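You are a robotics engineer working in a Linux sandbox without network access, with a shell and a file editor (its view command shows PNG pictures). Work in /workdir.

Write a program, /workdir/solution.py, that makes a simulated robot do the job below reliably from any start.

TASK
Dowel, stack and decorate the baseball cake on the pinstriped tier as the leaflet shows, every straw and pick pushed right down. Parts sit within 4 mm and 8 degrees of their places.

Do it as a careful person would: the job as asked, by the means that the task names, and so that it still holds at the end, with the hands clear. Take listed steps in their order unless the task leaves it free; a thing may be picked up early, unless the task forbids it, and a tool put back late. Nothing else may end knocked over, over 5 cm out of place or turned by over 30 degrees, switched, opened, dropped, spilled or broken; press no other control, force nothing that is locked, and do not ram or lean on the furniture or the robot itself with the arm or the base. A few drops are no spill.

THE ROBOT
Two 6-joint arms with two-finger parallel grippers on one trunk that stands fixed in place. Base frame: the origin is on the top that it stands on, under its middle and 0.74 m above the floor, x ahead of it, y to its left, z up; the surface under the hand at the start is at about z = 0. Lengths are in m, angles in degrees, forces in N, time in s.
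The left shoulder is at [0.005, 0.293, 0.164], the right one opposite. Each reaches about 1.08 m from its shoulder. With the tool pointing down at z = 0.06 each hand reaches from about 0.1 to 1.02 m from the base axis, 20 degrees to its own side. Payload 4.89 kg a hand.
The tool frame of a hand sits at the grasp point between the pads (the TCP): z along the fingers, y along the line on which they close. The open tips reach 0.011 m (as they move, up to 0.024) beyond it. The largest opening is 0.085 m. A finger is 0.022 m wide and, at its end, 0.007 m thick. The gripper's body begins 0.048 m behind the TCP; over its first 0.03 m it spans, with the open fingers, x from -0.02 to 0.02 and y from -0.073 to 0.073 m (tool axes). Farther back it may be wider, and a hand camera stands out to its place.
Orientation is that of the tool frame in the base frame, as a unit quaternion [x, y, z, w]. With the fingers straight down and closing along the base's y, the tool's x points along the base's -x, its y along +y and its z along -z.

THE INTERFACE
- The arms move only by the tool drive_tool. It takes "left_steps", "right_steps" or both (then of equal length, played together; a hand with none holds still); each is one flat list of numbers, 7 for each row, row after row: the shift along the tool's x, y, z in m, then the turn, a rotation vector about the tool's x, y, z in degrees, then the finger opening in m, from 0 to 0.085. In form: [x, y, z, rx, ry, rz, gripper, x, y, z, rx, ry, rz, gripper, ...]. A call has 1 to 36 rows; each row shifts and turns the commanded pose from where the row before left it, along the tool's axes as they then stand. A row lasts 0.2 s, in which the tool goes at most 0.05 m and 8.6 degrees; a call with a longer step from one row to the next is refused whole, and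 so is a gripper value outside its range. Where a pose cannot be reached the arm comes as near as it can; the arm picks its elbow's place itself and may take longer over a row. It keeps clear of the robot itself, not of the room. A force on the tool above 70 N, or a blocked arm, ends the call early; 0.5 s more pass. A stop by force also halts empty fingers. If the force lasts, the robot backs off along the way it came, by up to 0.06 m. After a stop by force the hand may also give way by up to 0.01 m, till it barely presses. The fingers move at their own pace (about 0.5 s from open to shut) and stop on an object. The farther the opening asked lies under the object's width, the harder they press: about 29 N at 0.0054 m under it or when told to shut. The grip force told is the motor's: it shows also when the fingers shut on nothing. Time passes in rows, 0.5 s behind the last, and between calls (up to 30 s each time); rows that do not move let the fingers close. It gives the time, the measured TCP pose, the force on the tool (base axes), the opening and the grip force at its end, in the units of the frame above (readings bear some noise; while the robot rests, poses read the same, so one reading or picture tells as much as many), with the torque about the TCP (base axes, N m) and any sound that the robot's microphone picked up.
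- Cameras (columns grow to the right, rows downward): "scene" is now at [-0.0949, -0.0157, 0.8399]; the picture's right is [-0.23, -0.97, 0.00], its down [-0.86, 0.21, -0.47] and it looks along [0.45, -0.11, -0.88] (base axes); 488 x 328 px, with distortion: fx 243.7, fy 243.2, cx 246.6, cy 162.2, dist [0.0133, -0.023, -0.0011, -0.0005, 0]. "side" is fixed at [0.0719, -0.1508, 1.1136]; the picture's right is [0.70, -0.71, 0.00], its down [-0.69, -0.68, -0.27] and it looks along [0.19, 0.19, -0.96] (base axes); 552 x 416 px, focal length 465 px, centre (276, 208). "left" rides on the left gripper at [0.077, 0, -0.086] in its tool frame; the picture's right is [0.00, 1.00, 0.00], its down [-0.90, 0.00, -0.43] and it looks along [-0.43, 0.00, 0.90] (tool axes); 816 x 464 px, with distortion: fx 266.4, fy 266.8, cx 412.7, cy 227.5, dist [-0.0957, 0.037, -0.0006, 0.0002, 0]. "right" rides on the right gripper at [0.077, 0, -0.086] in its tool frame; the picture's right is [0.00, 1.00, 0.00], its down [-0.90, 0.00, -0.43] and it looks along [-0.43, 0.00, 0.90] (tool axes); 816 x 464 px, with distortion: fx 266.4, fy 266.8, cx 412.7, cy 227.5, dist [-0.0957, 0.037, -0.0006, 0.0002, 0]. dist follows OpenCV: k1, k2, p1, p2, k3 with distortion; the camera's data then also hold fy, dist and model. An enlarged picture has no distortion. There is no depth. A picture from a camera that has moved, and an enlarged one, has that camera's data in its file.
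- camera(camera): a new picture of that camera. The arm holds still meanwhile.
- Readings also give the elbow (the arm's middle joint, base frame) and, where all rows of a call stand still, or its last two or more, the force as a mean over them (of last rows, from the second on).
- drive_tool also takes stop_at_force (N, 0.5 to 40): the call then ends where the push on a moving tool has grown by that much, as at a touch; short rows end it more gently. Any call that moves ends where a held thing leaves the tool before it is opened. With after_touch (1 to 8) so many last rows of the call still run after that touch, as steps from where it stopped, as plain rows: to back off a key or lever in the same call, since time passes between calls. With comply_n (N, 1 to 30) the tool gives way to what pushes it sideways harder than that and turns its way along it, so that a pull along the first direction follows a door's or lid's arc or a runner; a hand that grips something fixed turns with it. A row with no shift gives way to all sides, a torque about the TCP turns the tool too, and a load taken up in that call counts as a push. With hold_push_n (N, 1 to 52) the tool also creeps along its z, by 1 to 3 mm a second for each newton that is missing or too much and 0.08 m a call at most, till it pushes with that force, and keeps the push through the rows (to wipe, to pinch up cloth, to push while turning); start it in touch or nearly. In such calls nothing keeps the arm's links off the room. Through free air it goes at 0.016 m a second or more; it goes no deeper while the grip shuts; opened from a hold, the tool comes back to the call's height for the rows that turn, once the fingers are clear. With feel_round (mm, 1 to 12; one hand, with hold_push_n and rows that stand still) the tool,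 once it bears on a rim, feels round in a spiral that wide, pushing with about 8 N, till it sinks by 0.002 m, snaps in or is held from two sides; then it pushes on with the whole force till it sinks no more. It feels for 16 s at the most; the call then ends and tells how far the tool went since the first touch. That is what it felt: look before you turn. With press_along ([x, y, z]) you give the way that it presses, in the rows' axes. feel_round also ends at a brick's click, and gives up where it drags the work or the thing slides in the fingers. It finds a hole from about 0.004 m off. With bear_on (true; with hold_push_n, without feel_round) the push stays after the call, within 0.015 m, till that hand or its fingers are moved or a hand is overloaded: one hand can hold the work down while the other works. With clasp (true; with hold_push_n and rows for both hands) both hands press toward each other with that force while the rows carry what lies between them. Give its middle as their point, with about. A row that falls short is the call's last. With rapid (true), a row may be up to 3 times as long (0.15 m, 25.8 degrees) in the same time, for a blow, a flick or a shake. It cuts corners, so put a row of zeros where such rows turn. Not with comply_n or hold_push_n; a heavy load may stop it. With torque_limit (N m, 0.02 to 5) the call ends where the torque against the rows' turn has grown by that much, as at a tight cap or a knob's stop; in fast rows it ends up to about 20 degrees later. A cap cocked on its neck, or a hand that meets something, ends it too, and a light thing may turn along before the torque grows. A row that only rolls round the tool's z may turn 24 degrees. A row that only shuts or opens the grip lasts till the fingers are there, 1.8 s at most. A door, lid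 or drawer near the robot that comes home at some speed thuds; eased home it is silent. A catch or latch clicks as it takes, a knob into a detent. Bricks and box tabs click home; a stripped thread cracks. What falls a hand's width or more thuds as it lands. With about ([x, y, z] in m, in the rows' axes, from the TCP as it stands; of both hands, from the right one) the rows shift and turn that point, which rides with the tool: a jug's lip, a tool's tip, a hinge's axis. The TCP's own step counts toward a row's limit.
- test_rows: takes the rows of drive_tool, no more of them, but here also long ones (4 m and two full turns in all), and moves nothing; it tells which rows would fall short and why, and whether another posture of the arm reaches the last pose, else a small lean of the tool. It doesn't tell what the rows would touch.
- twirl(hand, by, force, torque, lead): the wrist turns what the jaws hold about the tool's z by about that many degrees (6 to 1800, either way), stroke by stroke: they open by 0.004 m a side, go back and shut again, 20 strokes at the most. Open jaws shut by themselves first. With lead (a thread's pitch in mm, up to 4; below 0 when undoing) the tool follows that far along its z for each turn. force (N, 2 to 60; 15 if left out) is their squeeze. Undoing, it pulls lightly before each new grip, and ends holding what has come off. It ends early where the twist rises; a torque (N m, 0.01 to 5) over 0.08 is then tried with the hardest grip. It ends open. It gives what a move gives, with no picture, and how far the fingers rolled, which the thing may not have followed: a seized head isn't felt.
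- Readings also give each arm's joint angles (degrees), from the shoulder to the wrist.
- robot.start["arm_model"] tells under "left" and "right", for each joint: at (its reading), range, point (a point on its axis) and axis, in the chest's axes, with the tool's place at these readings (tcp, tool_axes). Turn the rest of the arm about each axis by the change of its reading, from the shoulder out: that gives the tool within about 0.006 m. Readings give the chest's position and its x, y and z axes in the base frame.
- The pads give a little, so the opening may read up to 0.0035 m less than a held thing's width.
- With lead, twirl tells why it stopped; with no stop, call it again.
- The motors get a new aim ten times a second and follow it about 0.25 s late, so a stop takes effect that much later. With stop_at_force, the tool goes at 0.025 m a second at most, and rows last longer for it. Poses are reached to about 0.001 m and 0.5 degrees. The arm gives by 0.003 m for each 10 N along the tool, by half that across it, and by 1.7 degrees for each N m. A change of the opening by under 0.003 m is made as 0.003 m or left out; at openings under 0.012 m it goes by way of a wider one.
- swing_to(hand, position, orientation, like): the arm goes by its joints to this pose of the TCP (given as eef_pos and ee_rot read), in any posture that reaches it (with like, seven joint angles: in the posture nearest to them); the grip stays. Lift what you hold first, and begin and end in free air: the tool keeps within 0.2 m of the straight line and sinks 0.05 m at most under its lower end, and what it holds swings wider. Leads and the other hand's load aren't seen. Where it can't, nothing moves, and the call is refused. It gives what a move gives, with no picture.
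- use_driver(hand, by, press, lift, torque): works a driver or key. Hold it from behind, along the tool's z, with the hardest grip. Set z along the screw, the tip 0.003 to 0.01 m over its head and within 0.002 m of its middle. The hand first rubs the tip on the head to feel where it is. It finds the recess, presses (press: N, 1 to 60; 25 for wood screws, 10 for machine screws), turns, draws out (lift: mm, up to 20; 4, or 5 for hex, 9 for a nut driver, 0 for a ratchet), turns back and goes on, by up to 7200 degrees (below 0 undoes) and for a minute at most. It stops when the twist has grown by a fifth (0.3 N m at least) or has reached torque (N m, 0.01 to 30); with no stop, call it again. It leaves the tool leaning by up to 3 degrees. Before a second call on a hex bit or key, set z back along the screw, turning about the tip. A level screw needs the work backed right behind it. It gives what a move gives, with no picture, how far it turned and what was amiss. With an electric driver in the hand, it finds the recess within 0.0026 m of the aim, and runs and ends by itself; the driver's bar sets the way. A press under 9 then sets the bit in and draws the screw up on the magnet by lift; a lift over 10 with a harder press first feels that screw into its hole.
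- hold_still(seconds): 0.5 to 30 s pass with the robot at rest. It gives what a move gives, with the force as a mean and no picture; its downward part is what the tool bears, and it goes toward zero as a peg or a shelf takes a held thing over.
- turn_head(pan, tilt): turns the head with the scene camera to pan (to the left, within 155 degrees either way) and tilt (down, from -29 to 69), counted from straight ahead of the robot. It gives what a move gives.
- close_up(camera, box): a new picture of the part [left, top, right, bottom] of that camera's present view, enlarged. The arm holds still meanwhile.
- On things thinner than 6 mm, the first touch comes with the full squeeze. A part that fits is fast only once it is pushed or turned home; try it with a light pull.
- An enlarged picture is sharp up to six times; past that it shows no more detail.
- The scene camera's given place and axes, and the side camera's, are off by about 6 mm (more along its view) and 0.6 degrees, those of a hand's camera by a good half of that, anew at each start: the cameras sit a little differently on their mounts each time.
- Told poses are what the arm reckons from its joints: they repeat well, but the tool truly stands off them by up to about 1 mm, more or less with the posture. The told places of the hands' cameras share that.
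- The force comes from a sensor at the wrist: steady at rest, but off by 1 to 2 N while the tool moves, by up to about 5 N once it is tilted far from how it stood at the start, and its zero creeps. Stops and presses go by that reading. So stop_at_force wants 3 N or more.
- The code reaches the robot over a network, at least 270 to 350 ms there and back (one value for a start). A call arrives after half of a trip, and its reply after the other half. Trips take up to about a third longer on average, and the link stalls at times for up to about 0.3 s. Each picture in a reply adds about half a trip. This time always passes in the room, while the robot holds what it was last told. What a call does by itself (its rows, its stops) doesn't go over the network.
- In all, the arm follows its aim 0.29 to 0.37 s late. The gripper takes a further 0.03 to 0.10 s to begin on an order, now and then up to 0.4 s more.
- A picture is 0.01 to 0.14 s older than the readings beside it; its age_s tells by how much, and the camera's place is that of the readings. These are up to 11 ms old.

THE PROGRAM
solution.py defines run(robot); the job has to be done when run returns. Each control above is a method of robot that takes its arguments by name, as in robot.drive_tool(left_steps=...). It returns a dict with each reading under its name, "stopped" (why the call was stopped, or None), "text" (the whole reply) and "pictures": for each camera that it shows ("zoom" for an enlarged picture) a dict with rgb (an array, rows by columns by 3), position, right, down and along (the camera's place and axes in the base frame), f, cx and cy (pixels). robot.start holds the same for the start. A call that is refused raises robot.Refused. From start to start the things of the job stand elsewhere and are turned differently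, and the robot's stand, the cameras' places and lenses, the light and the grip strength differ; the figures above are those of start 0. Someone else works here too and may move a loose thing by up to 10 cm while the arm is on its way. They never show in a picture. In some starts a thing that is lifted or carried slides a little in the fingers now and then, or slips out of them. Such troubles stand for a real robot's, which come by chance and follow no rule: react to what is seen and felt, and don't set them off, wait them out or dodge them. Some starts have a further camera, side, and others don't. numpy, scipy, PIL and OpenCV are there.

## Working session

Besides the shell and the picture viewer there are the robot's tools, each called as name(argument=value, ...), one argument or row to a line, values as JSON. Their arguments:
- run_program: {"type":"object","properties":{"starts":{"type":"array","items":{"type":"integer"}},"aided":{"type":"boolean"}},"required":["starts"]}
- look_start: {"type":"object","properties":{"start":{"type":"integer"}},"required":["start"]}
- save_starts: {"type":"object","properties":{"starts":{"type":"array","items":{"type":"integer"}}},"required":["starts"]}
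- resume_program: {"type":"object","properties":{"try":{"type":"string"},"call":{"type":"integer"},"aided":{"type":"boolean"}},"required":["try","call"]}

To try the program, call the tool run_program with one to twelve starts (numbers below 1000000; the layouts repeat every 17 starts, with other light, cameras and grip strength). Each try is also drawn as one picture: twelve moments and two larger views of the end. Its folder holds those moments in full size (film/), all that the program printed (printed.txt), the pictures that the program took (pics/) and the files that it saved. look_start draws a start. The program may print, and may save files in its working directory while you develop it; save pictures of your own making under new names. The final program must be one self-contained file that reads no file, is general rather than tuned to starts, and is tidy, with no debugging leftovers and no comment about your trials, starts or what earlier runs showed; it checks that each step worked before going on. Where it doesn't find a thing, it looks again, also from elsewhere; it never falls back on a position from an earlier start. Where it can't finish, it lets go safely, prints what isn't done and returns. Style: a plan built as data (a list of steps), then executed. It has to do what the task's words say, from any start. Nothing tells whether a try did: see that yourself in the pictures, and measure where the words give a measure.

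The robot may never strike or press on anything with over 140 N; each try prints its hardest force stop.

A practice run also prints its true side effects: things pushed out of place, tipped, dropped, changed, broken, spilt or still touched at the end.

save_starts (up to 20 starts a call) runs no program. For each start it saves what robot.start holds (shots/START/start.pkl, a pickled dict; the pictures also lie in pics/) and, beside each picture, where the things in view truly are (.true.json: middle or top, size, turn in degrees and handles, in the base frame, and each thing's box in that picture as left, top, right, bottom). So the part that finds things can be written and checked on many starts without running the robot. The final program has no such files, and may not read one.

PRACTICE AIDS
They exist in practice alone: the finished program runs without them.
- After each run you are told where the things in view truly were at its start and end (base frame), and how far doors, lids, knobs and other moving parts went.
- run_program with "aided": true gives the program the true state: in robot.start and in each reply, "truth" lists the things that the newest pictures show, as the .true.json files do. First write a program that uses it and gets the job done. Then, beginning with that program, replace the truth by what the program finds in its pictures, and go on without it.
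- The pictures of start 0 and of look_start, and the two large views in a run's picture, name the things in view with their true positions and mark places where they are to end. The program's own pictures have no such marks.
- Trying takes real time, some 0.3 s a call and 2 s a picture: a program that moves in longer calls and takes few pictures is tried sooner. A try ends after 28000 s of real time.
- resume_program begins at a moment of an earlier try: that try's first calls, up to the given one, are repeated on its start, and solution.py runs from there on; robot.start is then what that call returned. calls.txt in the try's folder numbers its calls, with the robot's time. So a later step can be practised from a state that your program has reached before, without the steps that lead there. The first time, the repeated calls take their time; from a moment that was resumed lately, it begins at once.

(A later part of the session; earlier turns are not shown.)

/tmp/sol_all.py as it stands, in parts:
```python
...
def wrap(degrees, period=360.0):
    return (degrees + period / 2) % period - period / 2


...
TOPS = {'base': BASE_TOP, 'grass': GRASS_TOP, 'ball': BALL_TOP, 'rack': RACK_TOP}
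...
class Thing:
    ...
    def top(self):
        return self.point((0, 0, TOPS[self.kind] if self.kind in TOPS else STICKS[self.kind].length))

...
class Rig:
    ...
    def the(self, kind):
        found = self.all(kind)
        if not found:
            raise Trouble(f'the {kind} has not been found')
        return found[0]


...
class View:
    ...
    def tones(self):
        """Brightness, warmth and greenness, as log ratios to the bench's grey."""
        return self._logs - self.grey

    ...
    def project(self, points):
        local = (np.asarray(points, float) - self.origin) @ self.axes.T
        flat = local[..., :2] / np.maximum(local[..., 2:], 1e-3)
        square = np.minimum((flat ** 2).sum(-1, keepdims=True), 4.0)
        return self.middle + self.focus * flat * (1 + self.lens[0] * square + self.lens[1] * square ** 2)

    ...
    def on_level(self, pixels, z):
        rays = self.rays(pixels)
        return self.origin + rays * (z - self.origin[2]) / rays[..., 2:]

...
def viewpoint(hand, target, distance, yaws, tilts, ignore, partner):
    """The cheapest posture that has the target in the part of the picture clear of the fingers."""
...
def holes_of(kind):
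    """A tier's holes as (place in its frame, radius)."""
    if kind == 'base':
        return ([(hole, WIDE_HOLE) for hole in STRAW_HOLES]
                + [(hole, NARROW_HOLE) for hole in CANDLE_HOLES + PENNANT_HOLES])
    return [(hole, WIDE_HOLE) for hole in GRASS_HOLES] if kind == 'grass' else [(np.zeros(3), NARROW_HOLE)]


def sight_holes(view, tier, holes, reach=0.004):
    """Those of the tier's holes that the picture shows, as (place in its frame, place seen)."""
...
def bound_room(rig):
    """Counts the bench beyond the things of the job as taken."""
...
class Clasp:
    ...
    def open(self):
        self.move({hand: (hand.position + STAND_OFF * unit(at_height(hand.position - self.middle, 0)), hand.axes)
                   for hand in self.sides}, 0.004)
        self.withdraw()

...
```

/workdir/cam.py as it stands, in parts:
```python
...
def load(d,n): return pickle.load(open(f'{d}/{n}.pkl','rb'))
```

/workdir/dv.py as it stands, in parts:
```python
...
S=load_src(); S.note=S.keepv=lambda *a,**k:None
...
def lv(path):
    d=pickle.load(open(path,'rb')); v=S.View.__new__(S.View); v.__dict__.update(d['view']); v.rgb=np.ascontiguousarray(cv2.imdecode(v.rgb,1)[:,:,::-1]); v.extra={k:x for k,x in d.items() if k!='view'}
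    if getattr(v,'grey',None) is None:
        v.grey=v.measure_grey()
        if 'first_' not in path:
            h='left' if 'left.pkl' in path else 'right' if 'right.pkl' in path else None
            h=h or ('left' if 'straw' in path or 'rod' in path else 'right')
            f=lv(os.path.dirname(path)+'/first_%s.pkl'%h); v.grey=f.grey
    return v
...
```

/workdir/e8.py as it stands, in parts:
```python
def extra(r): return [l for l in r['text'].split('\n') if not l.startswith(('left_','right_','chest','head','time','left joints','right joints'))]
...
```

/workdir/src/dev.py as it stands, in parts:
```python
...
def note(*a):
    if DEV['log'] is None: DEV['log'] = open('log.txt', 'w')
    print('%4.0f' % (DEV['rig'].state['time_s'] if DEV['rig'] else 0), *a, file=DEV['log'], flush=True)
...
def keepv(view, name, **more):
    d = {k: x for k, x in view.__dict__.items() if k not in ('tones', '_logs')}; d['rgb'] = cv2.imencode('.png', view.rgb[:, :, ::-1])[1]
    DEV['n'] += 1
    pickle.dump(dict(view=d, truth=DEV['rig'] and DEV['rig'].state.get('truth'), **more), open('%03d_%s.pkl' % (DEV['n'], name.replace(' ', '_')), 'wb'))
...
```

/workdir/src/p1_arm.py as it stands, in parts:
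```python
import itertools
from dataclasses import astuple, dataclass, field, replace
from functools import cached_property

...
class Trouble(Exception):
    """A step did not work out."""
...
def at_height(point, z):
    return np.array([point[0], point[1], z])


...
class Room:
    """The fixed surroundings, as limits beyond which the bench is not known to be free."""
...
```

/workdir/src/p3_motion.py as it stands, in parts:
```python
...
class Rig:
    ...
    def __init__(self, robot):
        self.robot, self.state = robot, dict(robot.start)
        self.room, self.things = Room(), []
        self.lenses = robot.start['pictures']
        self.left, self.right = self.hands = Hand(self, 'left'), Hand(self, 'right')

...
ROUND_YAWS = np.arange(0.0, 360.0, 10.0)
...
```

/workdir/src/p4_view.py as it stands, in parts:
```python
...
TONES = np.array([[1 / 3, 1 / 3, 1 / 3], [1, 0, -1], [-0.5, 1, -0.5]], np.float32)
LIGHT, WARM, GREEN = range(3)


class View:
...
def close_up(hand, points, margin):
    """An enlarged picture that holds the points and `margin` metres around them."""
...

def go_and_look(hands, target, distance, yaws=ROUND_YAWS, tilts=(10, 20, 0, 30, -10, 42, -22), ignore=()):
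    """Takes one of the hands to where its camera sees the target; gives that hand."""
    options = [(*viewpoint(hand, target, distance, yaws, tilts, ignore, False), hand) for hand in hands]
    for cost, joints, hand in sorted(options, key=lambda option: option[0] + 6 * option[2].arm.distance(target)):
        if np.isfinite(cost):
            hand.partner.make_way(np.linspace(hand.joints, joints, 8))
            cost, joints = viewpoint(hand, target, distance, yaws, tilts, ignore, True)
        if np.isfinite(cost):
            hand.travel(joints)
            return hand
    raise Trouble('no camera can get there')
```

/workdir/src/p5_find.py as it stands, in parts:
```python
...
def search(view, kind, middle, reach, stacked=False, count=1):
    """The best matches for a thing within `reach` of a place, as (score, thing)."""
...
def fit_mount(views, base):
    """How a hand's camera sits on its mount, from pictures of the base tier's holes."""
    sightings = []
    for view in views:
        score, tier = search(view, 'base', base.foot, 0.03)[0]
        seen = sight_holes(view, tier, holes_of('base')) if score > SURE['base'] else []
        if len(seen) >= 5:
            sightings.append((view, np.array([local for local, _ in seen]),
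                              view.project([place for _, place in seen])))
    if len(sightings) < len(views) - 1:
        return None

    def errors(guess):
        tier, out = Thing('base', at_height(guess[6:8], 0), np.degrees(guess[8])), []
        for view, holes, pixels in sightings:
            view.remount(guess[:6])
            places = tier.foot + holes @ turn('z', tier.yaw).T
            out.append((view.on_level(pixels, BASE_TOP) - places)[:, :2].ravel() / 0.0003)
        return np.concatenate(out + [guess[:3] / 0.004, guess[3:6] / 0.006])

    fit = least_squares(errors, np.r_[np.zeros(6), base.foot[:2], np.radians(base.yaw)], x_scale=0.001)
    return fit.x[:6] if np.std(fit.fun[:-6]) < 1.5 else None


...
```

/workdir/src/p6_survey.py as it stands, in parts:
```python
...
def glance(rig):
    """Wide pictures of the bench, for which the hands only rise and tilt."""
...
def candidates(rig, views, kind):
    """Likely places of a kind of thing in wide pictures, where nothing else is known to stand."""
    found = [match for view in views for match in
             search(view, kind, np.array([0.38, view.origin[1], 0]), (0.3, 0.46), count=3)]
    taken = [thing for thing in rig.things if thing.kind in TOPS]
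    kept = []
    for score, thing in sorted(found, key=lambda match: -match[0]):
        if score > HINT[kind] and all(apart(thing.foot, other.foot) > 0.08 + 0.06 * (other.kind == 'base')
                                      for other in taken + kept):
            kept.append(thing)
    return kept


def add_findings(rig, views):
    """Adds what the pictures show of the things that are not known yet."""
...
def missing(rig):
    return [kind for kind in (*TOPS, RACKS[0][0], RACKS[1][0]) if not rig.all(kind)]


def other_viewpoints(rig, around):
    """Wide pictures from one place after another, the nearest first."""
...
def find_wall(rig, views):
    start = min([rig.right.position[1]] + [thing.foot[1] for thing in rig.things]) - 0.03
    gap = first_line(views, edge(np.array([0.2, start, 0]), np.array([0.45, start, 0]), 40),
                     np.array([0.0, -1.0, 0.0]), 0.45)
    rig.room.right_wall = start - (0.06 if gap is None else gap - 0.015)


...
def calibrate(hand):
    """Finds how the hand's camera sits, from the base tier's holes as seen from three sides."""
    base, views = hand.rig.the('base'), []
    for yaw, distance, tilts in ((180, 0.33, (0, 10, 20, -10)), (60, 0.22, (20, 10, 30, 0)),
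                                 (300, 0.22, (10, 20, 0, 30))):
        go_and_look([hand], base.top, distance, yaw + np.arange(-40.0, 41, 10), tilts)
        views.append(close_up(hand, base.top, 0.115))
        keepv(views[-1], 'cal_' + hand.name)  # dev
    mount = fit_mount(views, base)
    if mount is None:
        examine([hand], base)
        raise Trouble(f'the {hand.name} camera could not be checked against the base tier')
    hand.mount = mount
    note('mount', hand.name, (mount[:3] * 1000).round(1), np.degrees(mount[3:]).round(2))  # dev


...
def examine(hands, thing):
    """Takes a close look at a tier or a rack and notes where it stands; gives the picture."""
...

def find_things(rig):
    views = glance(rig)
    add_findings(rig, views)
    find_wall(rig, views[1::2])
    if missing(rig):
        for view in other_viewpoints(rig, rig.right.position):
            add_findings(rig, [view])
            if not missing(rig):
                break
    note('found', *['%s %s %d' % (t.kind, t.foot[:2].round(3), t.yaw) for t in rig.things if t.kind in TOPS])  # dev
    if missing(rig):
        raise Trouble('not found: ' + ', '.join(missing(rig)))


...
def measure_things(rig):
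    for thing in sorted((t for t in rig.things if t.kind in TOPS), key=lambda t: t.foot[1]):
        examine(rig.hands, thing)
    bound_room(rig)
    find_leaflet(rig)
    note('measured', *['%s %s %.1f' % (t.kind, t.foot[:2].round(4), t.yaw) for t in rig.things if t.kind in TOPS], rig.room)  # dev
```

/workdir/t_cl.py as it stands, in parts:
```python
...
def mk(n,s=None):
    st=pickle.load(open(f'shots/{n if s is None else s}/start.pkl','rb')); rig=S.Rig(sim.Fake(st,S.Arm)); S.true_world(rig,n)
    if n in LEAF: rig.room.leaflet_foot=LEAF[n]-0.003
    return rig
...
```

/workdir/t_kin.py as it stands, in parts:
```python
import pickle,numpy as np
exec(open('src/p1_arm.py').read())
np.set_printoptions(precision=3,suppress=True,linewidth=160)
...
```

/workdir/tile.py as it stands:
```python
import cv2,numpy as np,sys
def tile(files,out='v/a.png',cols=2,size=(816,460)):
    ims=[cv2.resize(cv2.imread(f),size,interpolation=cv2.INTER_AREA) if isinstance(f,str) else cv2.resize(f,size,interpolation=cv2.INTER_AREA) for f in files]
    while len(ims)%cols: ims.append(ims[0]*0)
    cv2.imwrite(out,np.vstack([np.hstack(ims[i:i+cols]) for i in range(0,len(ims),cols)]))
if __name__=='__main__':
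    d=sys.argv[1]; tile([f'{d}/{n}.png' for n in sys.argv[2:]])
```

```bash
cd /workdir && ls runs | tail -8; grep -E ">>|Side" runs/035_start6/log.txt | cut -c1-220; ls runs/034_start6 | head -80 | tr '\n' ' '; cat start0/pics/000_scene.json | head -30
```

```text
031_start1
031_start9
032_start0
033_start0
034_start12
034_start4
034_start6
035_start6
 283 (Side(azimuth=114, lean=-22), Side(azimuth=294, lean=30)) 41.7899019895852
 314 >> lifted dist 118.9 az 114.1 dz 1.9 yawL 114.3 yawR 113.9 FL [ 7.7 -0.7 -2.1] FR [-8.2  2.6 -1.6] rel [  0.5  -0.7 -23.3] -71.0 0
 317 >> turn dist 117.9 az 128.6 dz 1.4 yawL 128.4 yawR 127.8 FL [ 8.3 -0.3  0.6] FR [-8.7  2.4 -1.3] rel [  0.6  -0.7 -24.3] -56.0 1
 320 >> turn dist 117.5 az 142.2 dz 1.4 yawL 142.5 yawR 141.7 FL [7.9 0.1 0.9] FR [-8.1  1.1  1.3] rel [ -0.1   0.1 -24.6] -42.0 1
 324 >> turn dist 118.2 az 155.8 dz -1.8 yawL 156.5 yawR 155.9 FL [ 6.4 -0.1 -1.7] FR [-6.3  1.  -0.2] rel [ -0.2  -0.5 -26.6] -28.0 2
 329 >> back at once dist 116.8 az 113.9 dz -0.2 yawL 114.6 yawR 113.5 FL [9.8 0.1 1. ] FR [-9.4  2.2  0.3] rel [  0.5  -0.2 -28.1] -68.0 2
 334 >> 42 at once dist 116.6 az 156.2 dz -1.2 yawL 157.3 yawR 156.6 FL [ 8.9 -0.8  1.1] FR [-8.9  1.2  2.3] rel [ -0.2   0.4 -28.3] -26.0 2
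 339 >> back at once dist 116.5 az 114.2 dz 0.5 yawL 114.7 yawR 114.0 FL [9.  0.2 1.1] FR [-9.8  2.1 -0.2] rel [  1.   -0.  -29.4] -67.0 2
 342 >> up dist 116.9 az 114.4 dz 0.2 yawL 114.8 yawR 114.1 FL [ 7.  -0.4 -1.9] FR [-7.6  1.7 -2. ] rel [  0.7  -0.1 -29.2] -67.0 2
 345 >> shift+turn dist 117.0 az 134.8 dz 0.0 yawL 134.8 yawR 134.5 FL [ 9.  -1.3 -0.8] FR [-8.6  2.2 -1. ] rel [  0.3   0.4 -29.3] -47.0 2
 350 >> back dist 117.6 az 114.6 dz -0.9 yawL 114.8 yawR 113.9 FL [ 8.9 -0.5  0.7] FR [-8.2  2.7 -1.1] rel [  1.    0.2 -32.2] -66.0 2
 355 >> high dist 117.4 az 115.0 dz -1.1 yawL 114.8 yawR 113.7 FL [ 7.5 -0.9 -2.3] FR [-8.8  2.4 -2.4] rel [  0.5  -0.3 -32.3] -65.0 2
 358 >> traverse dist 119.8 az 123.5 dz 0.4 yawL 123.3 yawR 123.1 FL [ 4.8 -0.2 -1.5] FR [-4.9  1.1 -1.5] rel [  1.    0.2 -33.5] -56.0 1
 361 >> traverse dist 118.4 az 131.6 dz -1.1 yawL 131.4 yawR 130.7 FL [ 8.5 -1.6 -1. ] FR [-7.7  3.4 -1.1] rel [  0.6   0.7 -35.6] -49.0 2
 364 >> traverse dist 117.1 az 140.2 dz -1.2 yawL 140.1 yawR 139.4 FL [ 7.4 -2.6 -1.4] FR [-8.   1.9 -0.3] rel [  0.7   0.4 -35.5] -40.0 3
 367 >> traverse dist 116.3 az 148.6 dz -1.9 yawL 148.3 yawR 148.0 FL [ 7.  -1.6 -1.4] FR [-7.1  2.6  1.7] rel [ -0.5   0.5 -35.7] -32.0 2
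 370 >> traverse dist 116.1 az 156.4 dz -1.6 yawL 156.3 yawR 155.7 FL [ 8.  -1.5  1. ] FR [-7.7  1.9  2.4] rel [  0.1  -0.3 -36.1] -24.0 3
 379 >> back at once dist 85.7 az 114.0 dz 0.3 yawL 114.5 yawR 114.5 FL [-1.1  0.4  0.6] FR [-0.6  1.7  0.1] rel [ -10.4   17.7 -241. ] -54.0 0
 385 >> there at once dist 44.2 az 179.1 dz -1.9 yawL 156.7 yawR 156.7 FL [ 8.1 -9.2 -1.2] FR [-7.9  9.6  5.2] rel [ -48.7 -253.4 -242. ] -54.0 0
001_glance_left.pkl 002_glance_right.pkl 003_cal_left.pkl 004_cal_left.pkl 005_cal_left.pkl 006_cal_right.pkl 007_cal_right.pkl 008_cal_right.pkl 009_examine_rack.pkl 010_examine_ball.pkl 011_examine_base.pkl 012_examine_rack.pkl 013_examine_grass.pkl 014_leaflet.pkl 015_pre_long_straw.pkl 016_aim_long_straw.pkl 017_aim_long_straw.pkl 018_after_long_straw.pkl 019_pre_long_straw.pkl 020_aim_long_straw.pkl 021_aim_long_straw.pkl 022_after_long_straw.pkl 023_pre_long_straw.pkl 024_aim_long_straw.pkl 025_aim_long_straw.pkl 026_after_long_straw.pkl 027_pre_long_straw.pkl 028_aim_long_straw.pkl 029_aim_long_straw.pkl 030_after_long_straw.pkl 031_pre_rod.pkl 032_aim_rod.pkl 033_aim_rod.pkl 034_after_rod.pkl 035_examine_grass.pkl 036_clasp.pkl 037_clasp.pkl 038_held_grass.pkl 039_held_grass.pkl 040_examine_base.pkl 041_examine_grass.pkl 042_relocate.pkl 043_examine_grass.pkl 044_relocate.pkl 045_examine_grass.pkl 046_relocate.pkl 047_examine_base.pkl 048_examine_grass.pkl 049_relocate.pkl 050_examine_grass.pkl 051_relocate.pkl 052_examine_grass.pkl 053_relocate.pkl 054_examine_base.pkl 055_examine_grass.pkl 056_relocate.pkl 057_examine_grass.pkl 058_relocate.pkl 059_examine_grass.pkl 060_relocate.pkl calls.txt film film.png log.txt pics printed.txt solution.py w_checking_the_cameras.world w_finding_the_parts.world w_long_straw_1.world w_long_straw_2.world w_long_straw_3.world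 w_long_straw_4.world w_measuring_the_parts.world w_rod.world {"position": [-0.0949, -0.0157, 0.8399], "right": [-0.2326, -0.9726, 0.0], "down": [-0.86, 0.2056, -0.467], "along": [0.4542, -0.1086, -0.8842], "f": 243.7, "cx": 246.6, "cy": 162.2, "fy": 243.2, "dist": [0.0133, -0.023, -0.0011, -0.0005, 0], "model": "radial", "age_s": 0.034}
```

View /workdir/start0/pics/000_left.png

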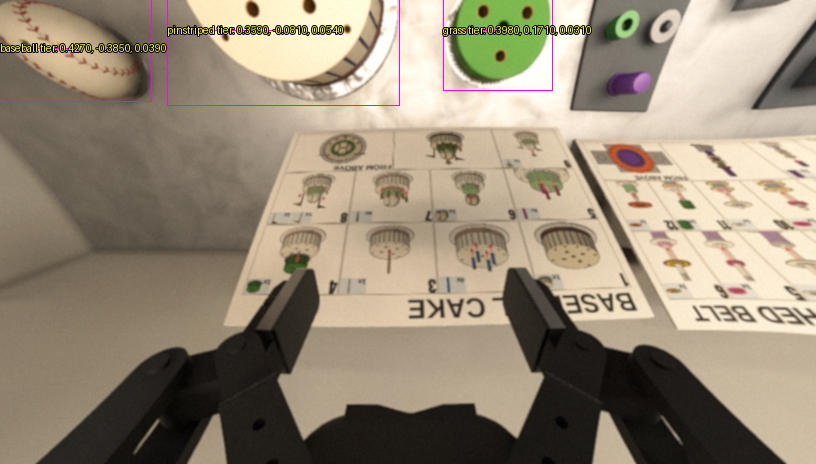

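```bash
cd /workdir && cat t_cl.py | head -40; cat runs/034_start12/log.txt | head -30; cat runs/034_start4/log.txt | head; grep -n "carry" runs/034_start6/log.txt | cut -c1-170 | head -20
```

```text
from dv import *
import time,sys
exec(open('src/truths.py').read(),S.__dict__)
LEAF={4:0.526,8:0.526,12:0.48}
def mk(n,s=None):
    st=pickle.load(open(f'shots/{n if s is None else s}/start.pkl','rb')); rig=S.Rig(sim.Fake(st,S.Arm)); S.true_world(rig,n)
    if n in LEAF: rig.room.leaflet_foot=LEAF[n]-0.003
    return rig
def dowel(rig):
    b=rig.the('base')
    for t,h in zip(rig.all('long straw'),S.STRAW_HOLES): t.foot=b.point(h,0.012); t.on=b
    r=rig.the('rod'); r.foot=b.foot+0.012*S.UP; r.on=b
if __name__=='__main__':
  for n,to in [(n,None) for n in range(17)]+[(4,(0.373,-0.5)),(8,(0.385,-0.47)),(12,(0.36,-0.555)),(4,(0.39,-0.43)),(8,(0.395,-0.425)),(12,(0.355,-0.431))]:
    rig=mk(n); b,g=rig.the('base'),rig.the('grass')
    if to: b.foot=np.array([*to,0])
    dowel(rig); t0=time.time(); d=S.wrap(b.yaw-g.yaw,120); out=[]
    for tw_ in ([d,d-np.sign(d)*120] if abs(d)>30 else [d]):
        p=S.plan_clasp(rig,g,b.top,tw_); out.append(p and 'c%.1f az%d l%d,%d tw%d'%(p[0],p[1][0].azimuth,p[1][0].lean,p[1][1].lean,p[2]))
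    print(n,to,out,'%.1fs'%(time.time()-t0))
   0 == finding the parts
   2 line [ 0. -1.  0.] [(0.136, 0.16), (0.148, 0.15)]
  17 found base [ 0.31  -0.433] 176 grass [ 0.374 -0.197] 56 rack [ 0.17  -0.171] 98 ball [ 0.578 -0.132] 168 rack [ 0.134 -0.681] 94
  17 == checking the cameras
  17 TROUBLE no camera can get there
  17 == checking the cameras
  17 TROUBLE no camera can get there
  17 == checking the cameras
  17 TROUBLE no camera can get there
  17 == checking the cameras
  17 TROUBLE no camera can get there
   0 == finding the parts
   3 line [ 0. -1.  0.] [(0.128, 0.23)]
   3 found base [ 0.318 -0.429] 176 grass [ 0.432 -0.179] 64 rack [ 0.2   -0.723] 86 rack [ 0.28  -0.155] 90 ball [ 0.364 -0.667] 60
   3 == checking the cameras
   3 TROUBLE no camera can get there
   3 == checking the cameras
   3 TROUBLE no camera can get there
   3 == checking the cameras
   3 TROUBLE no camera can get there
   3 == checking the cameras
81: 316 carry  [0.42   0.2429 0.0001] [-3.   6.7  0.7] [ 1.2 -7.7  0.6]
82: 318 carry  [0.4202 0.2431 0.0142] [-3.2  6.2 -1.3] [ 1.2 -6.9 -2. ]
84: 324 carry  [0.4206 0.2424 0.2171] [-2.6  7.2 -1.8] [ 1.3 -8.6 -2.2]
85: 330 carry  [ 0.3543 -0.023   0.219 ] [0.9 0.  1.1] [-0.9 -1.3  2.2]
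87: 332 carry  [ 0.3546 -0.0228  0.2185] [-4.8  2.3  1.5] [ 3.2 -3.5  1.3]
88: 338 carry  [0.4188 0.2428 0.2171] [-3.2  2.2  1.4] [ 0.4 -4.2 -0.3]
89: 346 carry  [0.4191 0.2421 0.0803] [-2.4  8.4 -0.9] [ 0.1 -9.3  2.6]
90: 351 carry  [0.4197 0.2421 0.0129] [-4.7  7.1  3.9] [  0.2 -10.   17. ]
91: 353 carry  [0.4194 0.2418 0.0116] [-4.1  6.3  5.2] [ -0.2 -10.2  17. ]
92: 355 carry  [0.4199 0.2419 0.0105] [-5.8  7.   4.5] [  0.  -13.3  18.5]
93: 357 carry  [0.4198 0.2418 0.009 ] [-4.7  6.8  5.3] [ -1.1 -13.4  18. ]
94: 358 carry  [0.4188 0.241  0.0079] [-6.2  7.7  5.5] [  0.4 -10.2  17.8]
95: 360 carry  [0.4192 0.2406 0.0063] [-7.2  8.6  7.5] [ -1.6 -10.6  17.6]
```

```bash
cd /workdir && cat > t_cal.py <<'F'
from t_cl import *
for n in range(17):
    rig=mk(n); b=rig.the('base'); S.bound_room(rig)
    for h in rig.hands:
        t0=time.time(); out=[]
        for d in (0.33,0.22):
            c=[S.viewpoint(h,b.top,d,[y],(10,20,0,30,-10,42,-22),(),False)[0] for y in range(0,360,20)]
            out.append(''.join('.' if not np.isfinite(x) else '#' if x>9 else str(int(x)) for x in c))
        print(n,b.foot[:2].round(2),h.name[0],*out,'%.1f'%(time.time()-t0))
F
python3 t_cal.py
```

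```text
0 [ 0.36 -0.08] l 111000000000001231 111000000000001231 0.4
0 [ 0.36 -0.08] r 133110000000000001 123110000000000001 0.4
1 [ 0.33 -0.01] l 1100000000000111.1 1100000000000111.1 0.3
1 [ 0.33 -0.01] r 56.653300000000014 56.655100000000011 0.6
2 [ 0.35 -0.12] l 111000000000001231 111000000000001231 0.4
2 [ 0.35 -0.12] r 132111000000000000 132111000000000000 0.4
3 [ 0.36 -0.04] l 1110000000000011.1 1110000000000011.1 0.3
3 [ 0.36 -0.04] r 34.330000000000011 24.310000000000011 0.4
4 [ 0.32 -0.43] l ...66666...3112.24 ..766556#..1012.14 1.1
4 [ 0.32 -0.43] r 333320000000000124 555520000000000127 0.6
5 [ 0.3  -0.07] l 110000000000011231 110000000000011231 0.4
5 [ 0.3  -0.07] r 34.321000000000003 34.321000000000001 0.4
6 [ 0.35 -0.02] l 1110000000000011.1 1110000000000011.1 0.3
6 [ 0.35 -0.02] r 34.332000000000001 34.331000000000001 0.4
7 [ 0.35 -0.22] l 111012220000001621 111000000000001.21 0.4
7 [ 0.35 -0.22] r 231111000000000001 231111000000000001 0.3
8 [ 0.37 -0.42] l ...766666..8122.22 ...6666668.2011.21 1.3
8 [ 0.37 -0.42] r 331100000000000013 332100000000000013 0.5
9 [ 0.39 -0.12] l 111000000000001231 111000000000001231 0.5
9 [ 0.39 -0.12] r 142111000000000000 162111000000000000 0.5
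10 [ 0.33 -0.12] l 111000000000001231 111000000000001231 0.4
10 [ 0.33 -0.12] r 122111100000000000 122111100000000000 0.4
11 [ 0.31 -0.08] l 111000000000001231 111000000000001231 0.4
11 [ 0.31 -0.08] r 34.211000000000001 34.211000000000001 0.5
12 [ 0.32 -0.43] l ...76666...3112.24 ..766666#..1012.14 1.4
12 [ 0.32 -0.43] r #777766..41000125. .#77667..5100012.. 1.3
13 [ 0.27 -0.08] l 110000000000011321 110000000000011321 0.4
13 [ 0.27 -0.08] r 45.521000000000003 56.621000000000001 0.7
14 [ 0.36 -0.13] l 111000000000001231 111000000000001231 0.4
14 [ 0.36 -0.13] r 142111000000000001 142111000000000001 0.4
15 [ 0.38 -0.13] l 111100000000001231 111100000000001231 0.4
15 [ 0.38 -0.13] r 1.2111000000000000 162111000000000000 0.4
16 [ 0.34 -0.03] l 110000000000011281 1100000000000112.1 0.5
16 [ 0.34 -0.03] r 34.331000000000003 34.331000000000001 0.7
```

```bash
cd /workdir && cp -r src /tmp/src_bak7 && python3 - <<'F'
import re
def sub(path, old, new):
    s=open(path).read(); assert s.count(old)==1,(path,old[:50],s.count(old)); open(path,'w').write(s.replace(old,new))
sub('src/p1_arm.py','import itertools\n','import itertools\nfrom contextlib import suppress\n')
sub('src/p4_view.py',"def go_and_look(hands, target, distance, yaws=ROUND_YAWS, tilts=(10, 20, 0, 30, -10, 42, -22), ignore=()):","def go_and_look(hands, target, distance, yaws=ROUND_YAWS, tilts=LOOK_TILTS, ignore=()):")
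sub('src/p4_view.py',"LIGHT, WARM, GREEN = range(3)\n","LIGHT, WARM, GREEN = range(3)\nLOOK_TILTS = (10, 20, 0, 30, -10, 42, -22)\n")
sub('src/p6_survey.py','''    for yaw, distance, tilts in ((180, 0.33, (0, 10, 20, -10)), (60, 0.22, (20, 10, 30, 0)),
                                 (300, 0.22, (10, 20, 0, 30))):
        go_and_look([hand], base.top, distance, yaw + np.arange(-40.0, 41, 10), tilts)
        views.append(close_up(hand, base.top, 0.115))
        keepv(views[-1], 'cal_' + hand.name)  # dev
''','''    for yaw, distance, tilt in ((180, 0.33, 1), (60, 0.22, 19), (300, 0.22, 11)):
        with suppress(Trouble):
            go_and_look([hand], base.top, distance, yaw + np.arange(-40.0, 41, 10),
                        sorted(LOOK_TILTS, key=lambda other: abs(other - tilt)))
            views.append(close_up(hand, base.top, 0.115))
            keepv(views[-1], 'cal_' + hand.name)  # dev
''')
sub('src/p5_find.py',"    if len(sightings) < len(views) - 1:\n","    if len(sightings) < 2:\n")
sub('src/p3_motion.py',"        self.room, self.things = Room(), []\n","        self.room, self.things, self.mistaken = Room(), [], []\n")
sub('src/p6_survey.py','''    taken = [thing for thing in rig.things if thing.kind in TOPS]
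''','''    taken = [thing for thing in rig.things if thing.kind in TOPS]
    taken += [thing for thing in rig.mistaken if thing.kind == kind]
''')
sub('src/p6_survey.py','''def find_things(rig):
    views = glance(rig)
    add_findings(rig, views)
    find_wall(rig, views[1::2])
    if missing(rig):
        for view in other_viewpoints(rig, rig.right.position):
            add_findings(rig, [view])
            if not missing(rig):
                break
    note('found', *['%s %s %d' % (t.kind, t.foot[:2].round(3), t.yaw) for t in rig.things if t.kind in TOPS])  # dev
    if missing(rig):
        raise Trouble('not found: ' + ', '.join(missing(rig)))
''','''def find_the_rest(rig):
    """Looks from one place after another till nothing is missing."""
    views = other_viewpoints(rig, at_height((0.4, rig.room.right_wall + 0.2), 0))
    while missing(rig):
        view = next(views, None)
        if view is None:
            rig.mistaken.clear()
            raise Trouble('not found: ' + ', '.join(missing(rig)))
        keepv(view, 'elsewhere')  # dev
        add_findings(rig, [view])
    note('found', *['%s %s %d' % (t.kind, t.foot[:2].round(3), t.yaw) for t in rig.things if t.kind in TOPS])  # dev


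def find_things(rig):
    views = glance(rig)
    add_findings(rig, views)
    find_wall(rig, views[1::2])
    find_the_rest(rig)
''')
sub('src/p6_survey.py','''    for thing in sorted((t for t in rig.things if t.kind in TOPS), key=lambda t: t.foot[1]):
        examine(rig.hands, thing)
    bound_room(rig)
''','''    """Takes a close look at each thing; what does not bear it is looked for elsewhere."""
    find_the_rest(rig)
    for thing in sorted((t for t in rig.things if t.kind in TOPS), key=lambda t: t.foot[1]):
        try:
            examine(rig.hands, thing)
        except Trouble:
            rig.mistaken.append(thing)
            rig.things = [other for other in rig.things if thing not in (other, other.on)]
            raise
    bound_room(rig)
''')
F
grep -n "def bound_room" -A14 src/p6_survey.py; cat > t_b12.py <<'F'
from dv import *
for d in ('runs/034_start12','runs/034_start4','runs/034_start6'):
  for f in sorted(glob.glob(d+'/*glance*.pkl')):
    v=lv(f)
    print(f,[(round(s,2),t.foot[:2].round(3).tolist()) for s,t in S.search(v,'ball',np.array([0.38,v.origin[1],0]),(0.3,0.46),count=3)])
F
python3 t_b12.py; python3 t_v.py 2 'runs/034_start12/*glance*'; cat src/truths.py | cut -c1-200 | tail -15
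```

```text
61:def bound_room(rig):
62-    """Counts the bench beyond the things of the job as taken."""
63-    room, points = rig.room, []
64-    for thing in rig.things:
65-        points += [(x + r, y + r) for x, y, r, *_ in thing.posts() if thing.kind != 'ball']
66-    if points:
67-        far, left = np.max(points, axis=0)
68-        room.leaflet_foot, room.neighbour = far + 0.002, left + 0.025
69-        room.leaflet_end = min(thing.foot[1] for thing in rig.things if thing.kind in TOPS) + 0.08
70-
71-
72-def missing(rig):
73-    return [kind for kind in (*TOPS, RACKS[0][0], RACKS[1][0]) if not rig.all(kind)]
74-
75-

WORLDS = [[('base', [0.359, -0.081, 0.0], -178.0, None), ('grass', [0.398, 0.171, 0.0], -180.0, None), ('ball', [0.427, -0.385, 0.0], -148.0, None), ('rack', [0.1755, 0.1745, 0.0], 93.0, None), ('long

def true_world(rig, layout=None):
    if layout is None:
        ts = tr(rig, 'pinstr', 'grass', 'baseball')
        key = {'pin': 0, 'gra': 1, 'bas': 2}
        layout = int(np.argmin([sum(apart(t['centre'], w[key[t['name'][:3]]][1]) for t in ts) for w in WORLDS]))
    w = WORLDS[layout]
    rig.things = [Thing(k, np.array(f), y) for k, f, y, _ in w]
    for t, x in zip(rig.things, w): t.on = None if x[3] is None else rig.things[x[3]]
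    bound_room(rig); b = rig.things[0].foot
    rig.room.right_wall, rig.room.leaflet_end = b[1] - 0.49, b[1] - 0.07
    rig.room.leaflet_foot = max(rig.room.leaflet_foot, max(rig.things[0].foot[0] + 0.155, rig.things[1].foot[0] + 0.092))
    return layoutTraceback (most recent call last):
  File "/workdir/t_b12.py", line 4, in <module>
    v=lv(f)
  File "/workdir/dv.py", line 16, in lv
    f=lv(os.path.dirname(path)+'/first_%s.pkl'%h); v.grey=f.grey
  File "/workdir/dv.py", line 10, in lv
    d=pickle.load(open(path,'rb')); v=S.View.__new__(S.View); v.__dict__.update(d['view']); v.rgb=np.ascontiguousarray(cv2.imdecode(v.rgb,1)[:,:,::-1]); v.extra={k:x for k,x in d.items() if k!='view'}
                  ~~~~^^^^^^^^^^^
FileNotFoundError: [Errno 2] No such file or directory: 'runs/034_start12/first_left.pkl'
Traceback (most recent call last):
  File "/workdir/t_v.py", line 6, in <module>
    v=lv(f); im=bgr(v); cv2.putText(im,f.split('start')[-1][:-4],(5,22),0,0.8,(0,0,255),2); ims.append(im)
  File "/workdir/dv.py", line 16, in lv
    f=lv(os.path.dirname(path)+'/first_%s.pkl'%h); v.grey=f.grey
  File "/workdir/dv.py", line 10, in lv
    d=pickle.load(open(path,'rb')); v=S.View.__new__(S.View); v.__dict__.update(d['view']); v.rgb=np.ascontiguousarray(cv2.imdecode(v.rgb,1)[:,:,::-1]); v.extra={k:x for k,x in d.items() if k!='view'}
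                  ~~~~^^^^^^^^^^^
FileNotFoundError: [Errno 2] No such file or directory: 'runs/034_start12/first_left.pkl'
```

View /workdir/v/a.png

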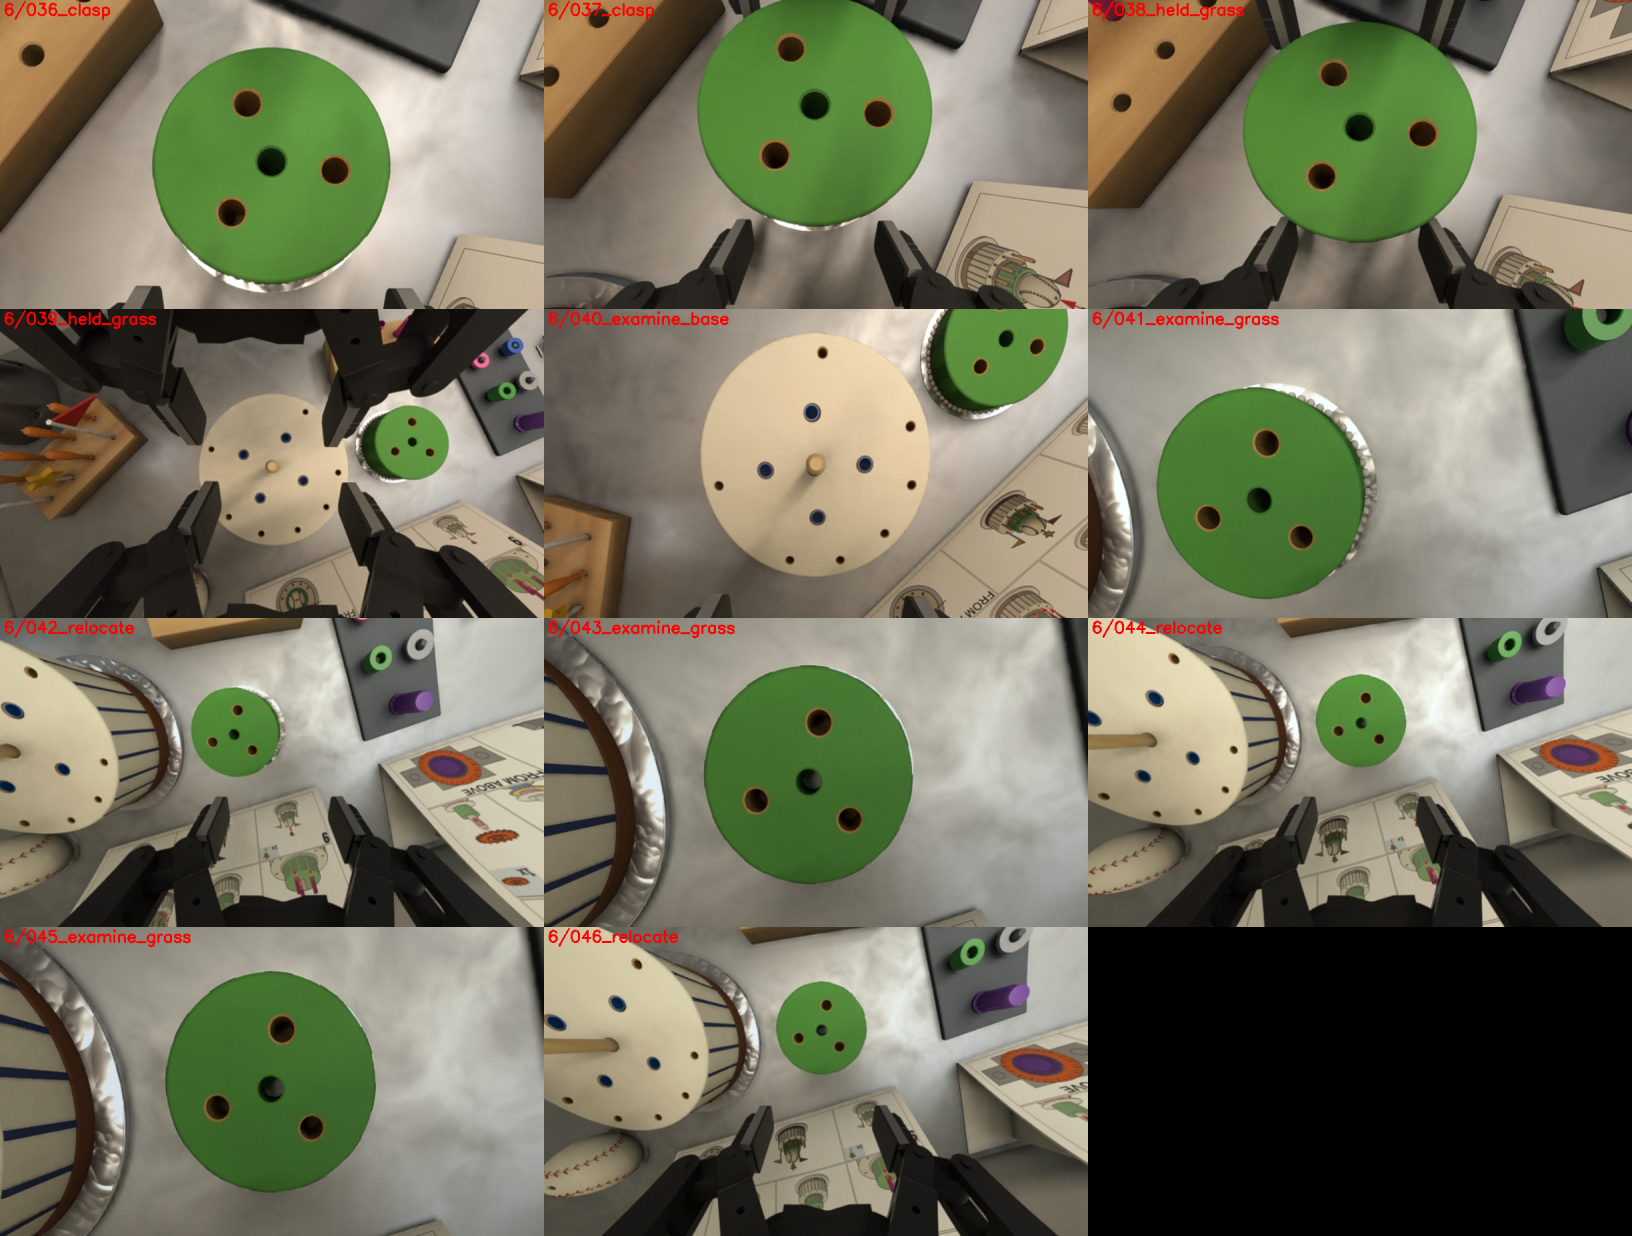

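```bash
cd /workdir && sed -i "s/if 'first_' not in path:/if 'first_' not in path and 'glance' not in path:/" dv.py && python3 t_b12.py; python3 - <<'F'
import pickle,glob
for d in ('runs/034_start6','runs/032_start0','runs/033_start0','runs/031_start1','runs/030*','runs/029*','runs/028*','runs/027*'):
  for f in sorted(glob.glob(d+'/*.pkl')):
    if not any(k in f for k in('grass','clasp','thread')): continue
    try: t=pickle.load(open(f,'rb')).get('truth')
    except Exception: continue
    if not t: continue
    t=t['things'] if isinstance(t,dict) else t
    for x in t:
        if x['name']=='grass tier': print(f[5:],{k:v for k,v in x.items() if k not in('name','box')})
F
```

```text
runs/034_start12/001_glance_left.pkl [(0.45, [0.576, -0.132]), (0.39, [0.55, 0.272]), (0.37, [0.284, -0.344])]
runs/034_start12/002_glance_right.pkl [(0.4, [0.658, -0.161]), (0.34, [0.172, -0.169]), (0.32, [0.382, -0.375])]
runs/034_start4/001_glance_left.pkl [(0.43, [0.65, -0.161]), (0.39, [0.562, 0.273]), (0.37, [0.372, -0.385])]
runs/034_start4/002_glance_right.pkl [(0.55, [0.364, -0.667]), (0.39, [0.65, -0.075]), (0.36, [0.24, -0.099])]
runs/034_start6/001_glance_left.pkl [(0.52, [0.492, -0.251]), (0.42, [0.638, 0.229]), (0.38, [0.67, 0.149])]
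runs/034_start6/002_glance_right.pkl [(0.47, [0.488, -0.248]), (0.33, [0.444, -0.0]), (0.31, [0.142, -0.22])]
034_start6/013_examine_grass.pkl {'centre': [0.418, 0.243, 0.031], 'size': [0.132, 0.132, 0.062], 'yaw': -73.0, 'tilt': 0, 'foot_top_z': [0.0, 0.062]}
034_start6/035_examine_grass.pkl {'centre': [0.418, 0.243, 0.031], 'size': [0.132, 0.132, 0.062], 'yaw': -73.0, 'tilt': 0, 'foot_top_z': [0.0, 0.062]}
034_start6/036_clasp.pkl {'centre': [0.418, 0.243, 0.031], 'size': [0.132, 0.132, 0.062], 'yaw': -73.0, 'tilt': 0, 'foot_top_z': [0.0, 0.062]}
034_start6/037_clasp.pkl {'centre': [0.418, 0.243, 0.031], 'size': [0.132, 0.132, 0.062], 'yaw': -73.0, 'tilt': 0, 'foot_top_z': [0.0, 0.062]}
034_start6/038_held_grass.pkl {'centre': [0.42, 0.243, 0.045], 'size': [0.132, 0.132, 0.062], 'yaw': -71.0, 'tilt': 0, 'foot_top_z': [0.013, 0.076]}
034_start6/039_held_grass.pkl {'centre': [0.401, 0.189, 0.031], 'size': [0.132, 0.132, 0.062], 'yaw': -55.0, 'tilt': 0, 'foot_top_z': [0.0, 0.062]}
034_start6/041_examine_grass.pkl {'centre': [0.414, 0.183, 0.024], 'size': [0.132, 0.132, 0.062], 'yaw': -61.0, 'tilt': 2, 'foot_top_z': [-0.01, 0.057]}
034_start6/043_examine_grass.pkl {'centre': [0.414, 0.183, 0.024], 'size': [0.132, 0.132, 0.062], 'yaw': -61.0, 'tilt': 2, 'foot_top_z': [-0.01, 0.057]}
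034_start6/045_examine_grass.pkl {'centre': [0.414, 0.183, 0.024], 'size': [0.132, 0.132, 0.062], 'yaw': -61.0, 'tilt': 2, 'foot_top_z': [-0.01, 0.057]}
034_start6/048_examine_grass.pkl {'centre': [0.414, 0.183, 0.024], 'size': [0.132, 0.132, 0.062], 'yaw': -61.0, 'tilt': 2, 'foot_top_z': [-0.01, 0.057]}
034_start6/050_examine_grass.pkl {'centre': [0.414, 0.183, 0.024], 'size': [0.132, 0.132, 0.062], 'yaw': -61.0, 'tilt': 2, 'foot_top_z': [-0.01, 0.057]}
034_start6/052_examine_grass.pkl {'centre': [0.414, 0.183, 0.024], 'size': [0.132, 0.132, 0.062], 'yaw': -61.0, 'tilt': 2, 'foot_top_z': [-0.01, 0.057]}
034_start6/055_examine_grass.pkl {'centre': [0.414, 0.183, 0.024], 'size': [0.132, 0.132, 0.062], 'yaw': -61.0, 'tilt': 2, 'foot_top_z': [-0.01, 0.057]}
034_start6/057_examine_grass.pkl {'centre': [0.414, 0.183, 0.024], 'size': [0.132, 0.132, 0.062], 'yaw': -61.0, 'tilt': 2, 'foot_top_z': [-0.01, 0.057]}
034_start6/059_examine_grass.pkl {'centre': [0.414, 0.183, 0.024], 'size': [0.132, 0.132, 0.062], 'yaw': -61.0, 'tilt': 2, 'foot_top_z': [-0.01, 0.057]}
029_start0/001_examine_grass.pkl {'centre': [0.398, 0.171, 0.031], 'size': [0.132, 0.132, 0.062], 'yaw': -90.0, 'tilt': 0, 'foot_top_z': [0.0, 0.062]}
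029_start0/002_clasp.pkl {'centre': [0.398, 0.171, 0.031], 'size': [0.132, 0.132, 0.062], 'yaw': -90.0, 'tilt': 0, 'foot_top_z': [0.0, 0.062]}
029_start0/003_clasp.pkl {'centre': [0.398, 0.171, 0.031], 'size': [0.132, 0.132, 0.062], 'yaw': -90.0, 'tilt': 0, 'foot_top_z': [0.0, 0.062]}
029_start0/004_held_grass.pkl {'centre': [0.399, 0.171, 0.045], 'size': [0.132, 0.132, 0.062], 'yaw': -90.0, 'tilt': 1, 'foot_top_z': [0.012, 0.077]}
029_start0/005_held_grass.pkl {'centre': [0.36, -0.08, 0.247], 'size': [0.132, 0.132, 0.062], 'yaw': -89.0, 'tilt': 1, 'foot_top_z': [0.215, 0.28]}
029_start0/006_threaded.pkl {'centre': [0.359, -0.081, 0.147], 'size': [0.132, 0.132, 0.062], 'yaw': -89.0, 'tilt': 1, 'foot_top_z': [0.114, 0.18]}
029_start0/007_examine_grass.pkl {'centre': [0.359, -0.081, 0.138], 'size': [0.132, 0.132, 0.062], 'yaw': -89.0, 'tilt': 0, 'foot_top_z': [0.107, 0.169]}
028_start0/003_cl_clasp_left.pkl {'centre': [0.398, 0.17, 0.031], 'size': [0.132, 0.132, 0.062], 'yaw': -91.0, 'tilt': 0, 'foot_top_z': [0.0, 0.062]}
028_start0/004_cl_clasp_right.pkl {'centre': [0.398, 0.17, 0.031], 'size': [0.132, 0.132, 0.062], 'yaw': -91.0, 'tilt': 0, 'foot_top_z': [0.0, 0.062]}
027_start0/005_cl_clasp_left.pkl {'centre': [0.397, 0.17, 0.031], 'size': [0.132, 0.132, 0.062], 'yaw': -91.0, 'tilt': 0, 'foot_top_z': [0.0, 0.062]}
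027_start0/006_cl_clasp_right.pkl {'centre': [0.397, 0.17, 0.031], 'size': [0.132, 0.132, 0.062], 'yaw': -91.0, 'tilt': 0, 'foot_top_z': [0.0, 0.062]}
027_start0/013_cl_down+clasp_left.pkl {'centre': [0.363, -0.08, 0.244], 'size': [0.132, 0.132, 0.062], 'yaw': -89.0, 'tilt': 1, 'foot_top_z': [0.211, 0.277]}
027_start0/014_cl_down+clasp_right.pkl {'centre': [0.363, -0.08, 0.244], 'size': [0.132, 0.132, 0.062], 'yaw': -89.0, 'tilt': 1, 'foot_top_z': [0.211, 0.277]}
```

```bash
cd /workdir && cat > t_dent.py <<'F'
from dv import *
from scipy.optimize import least_squares
def outline(v):
    g=v.tones[...,S.GREEN]; m=(g>0.3).astype(np.uint8); m=cv2.morphologyEx(m,cv2.MORPH_CLOSE,np.ones((5,5),np.uint8))
    c=max(cv2.findContours(m,cv2.RETR_EXTERNAL,cv2.CHAIN_APPROX_NONE)[0],key=cv2.contourArea)[:,0].astype(float); return c
def holes(v,t):
    return S.sight_holes(v,t,S.holes_of('grass')+[(np.zeros(3),S.ROD_HOLE)],0.008)
import sys
for f in sys.argv[1:]:
    v=lv(f); tt=v.extra['truth']; tt=tt['things'] if isinstance(tt,dict) else tt; x=[x for x in tt if x['name']=='grass tier'][0]
    t=S.Thing('grass',np.array(x['centre'])-0.031*S.UP,x['yaw']-90); seen=holes(v,t)
    if len(seen)<4: print(f,len(seen)); continue
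    L=np.array([a for a,b in seen])@[1,1j,0]; P=np.array([b for a,b in seen])@[1,1j,0]; k=np.vdot(L,P-P.mean())/np.vdot(L,L)
    h=v.origin[2]-t.top[2]; z=v.origin[2]-h/abs(k)
    A=np.linalg.lstsq(np.c_[L.real,L.imag],np.c_[(P-P.mean()).real,(P-P.mean()).imag],rcond=None)[0]
    Q=v.on_level(outline(v),z-0.002)[:,:2]; c=v.on_level(v.project([P.mean().real,P.mean().imag,t.top[2]]),z)[:2]; d=Q-c; a=np.degrees(np.arctan2(d[:,1],d[:,0])); r=np.hypot(*d.T)
    print(f[5:],'true top %.4f seen top %.4f'%(t.top[2],z),'sv',np.linalg.svd(A)[1].round(3),'cam off',(v.origin[:2]-c).round(3),'r',' '.join('%.1f'%(1000*np.median(r[abs(S.wrap(a-b))<6])) for b in range(0,360,30)))
F
python3 t_dent.py runs/034_start6/0{13,35,36,37,38,41,43,45,48,50}*.pkl runs/029_start0/00{1,2,4,5,7}*.pkl 2>&1 | cut -c1-220
```

```text
034_start6/013_examine_grass.pkl true top 0.0620 seen top 0.0625 sv [1.004 1.001] cam off [-0.004  0.001] r 57.4 57.4 57.4 57.4 57.4 57.4 57.3 57.3 57.4 57.3 57.3 57.3
034_start6/035_examine_grass.pkl true top 0.0620 seen top 0.0621 sv [1.001 1.   ] cam off [-0.002 -0.   ] r 57.4 57.5 57.5 57.4 57.5 57.5 57.4 57.4 57.4 57.4 57.5 57.5
034_start6/036_clasp.pkl true top 0.0620 seen top 0.0622 sv [1.003 0.999] cam off [ 0.019 -0.047] r 57.3 57.2 57.1 57.1 57.1 57.2 57.2 57.4 57.5 57.5 57.7 57.4
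034_start6/037_clasp.pkl true top 0.0620 seen top 0.0622 sv [1.002 1.001] cam off [ 0.018 -0.046] r 57.3 57.2 57.5 58.8 55.8 58.0 57.7 57.3 57.4 57.5 57.6 57.4
034_start6/038_held_grass.pkl true top 0.0760 seen top 0.0734 sv [0.997 0.95 ] cam off [ 0.015 -0.035] r 58.2 58.5 57.8 57.2 56.1 58.0 58.8 58.9 57.8 56.6 56.1 57.3
034_start6/041_examine_grass.pkl true top 0.0550 seen top 0.0477 sv [0.973 0.964] cam off [0.003 0.057] r 57.6 58.1 58.3 60.2 58.7 57.7 57.8 57.7 57.3 57.1 57.1 57.3
034_start6/043_examine_grass.pkl true top 0.0550 seen top 0.0479 sv [0.972 0.966] cam off [-0.001  0.002] r 57.6 57.7 57.5 57.3 57.4 57.5 57.7 57.7 57.4 57.2 57.2 57.4
034_start6/045_examine_grass.pkl true top 0.0550 seen top 0.0477 sv [0.972 0.965] cam off [-0.001 -0.002] r 57.6 57.8 57.6 57.5 57.5 57.6 57.8 57.7 57.5 57.2 57.2 57.4
034_start6/048_examine_grass.pkl true top 0.0550 seen top 0.0480 sv [0.973 0.966] cam off [-0.001 -0.003] r 57.6 57.8 57.6 57.4 57.5 57.6 57.8 57.7 57.5 57.2 57.2 57.3
034_start6/050_examine_grass.pkl true top 0.0550 seen top 0.0477 sv [0.971 0.966] cam off [-0.    -0.001] r 57.7 57.8 57.6 57.4 57.5 57.6 57.8 57.7 57.5 57.3 57.2 57.4
029_start0/001_examine_grass.pkl true top 0.0620 seen top 0.0624 sv [1.004 1.   ] cam off [ 0.    -0.003] r 57.3 57.3 57.3 57.3 57.3 57.3 57.2 57.0 57.0 57.1 57.2 57.3
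029_start0/002_clasp.pkl true top 0.0620 seen top 0.0621 sv [1.002 0.999] cam off [0.032 0.   ] r 57.4 57.4 57.3 57.3 57.3 57.3 57.4 57.4 57.3 57.3 57.4 57.5
029_start0/004_held_grass.pkl true top 0.0760 seen top 0.0721 sv [0.991 0.938] cam off [0.021 0.   ] r 56.2 56.8 58.3 58.9 57.9 56.3 55.9 56.6 58.3 59.2 58.3 56.9
029_start0/005_held_grass.pkl true top 0.2780 seen top 0.2755 sv [1.007 0.947] cam off [ 0.02 -0.  ] r 55.4 55.7 57.3 58.6 59.2 58.0 56.6 57.0 58.7 59.0 58.2 56.6
029_start0/007_examine_grass.pkl true top 0.1690 seen top 0.1691 sv [1.002 0.999] cam off [ 0.113 -0.041] r 68.6 58.7 57.4 57.3 57.6 57.7 57.8 57.6 57.4 57.5 61.8 70.0
```

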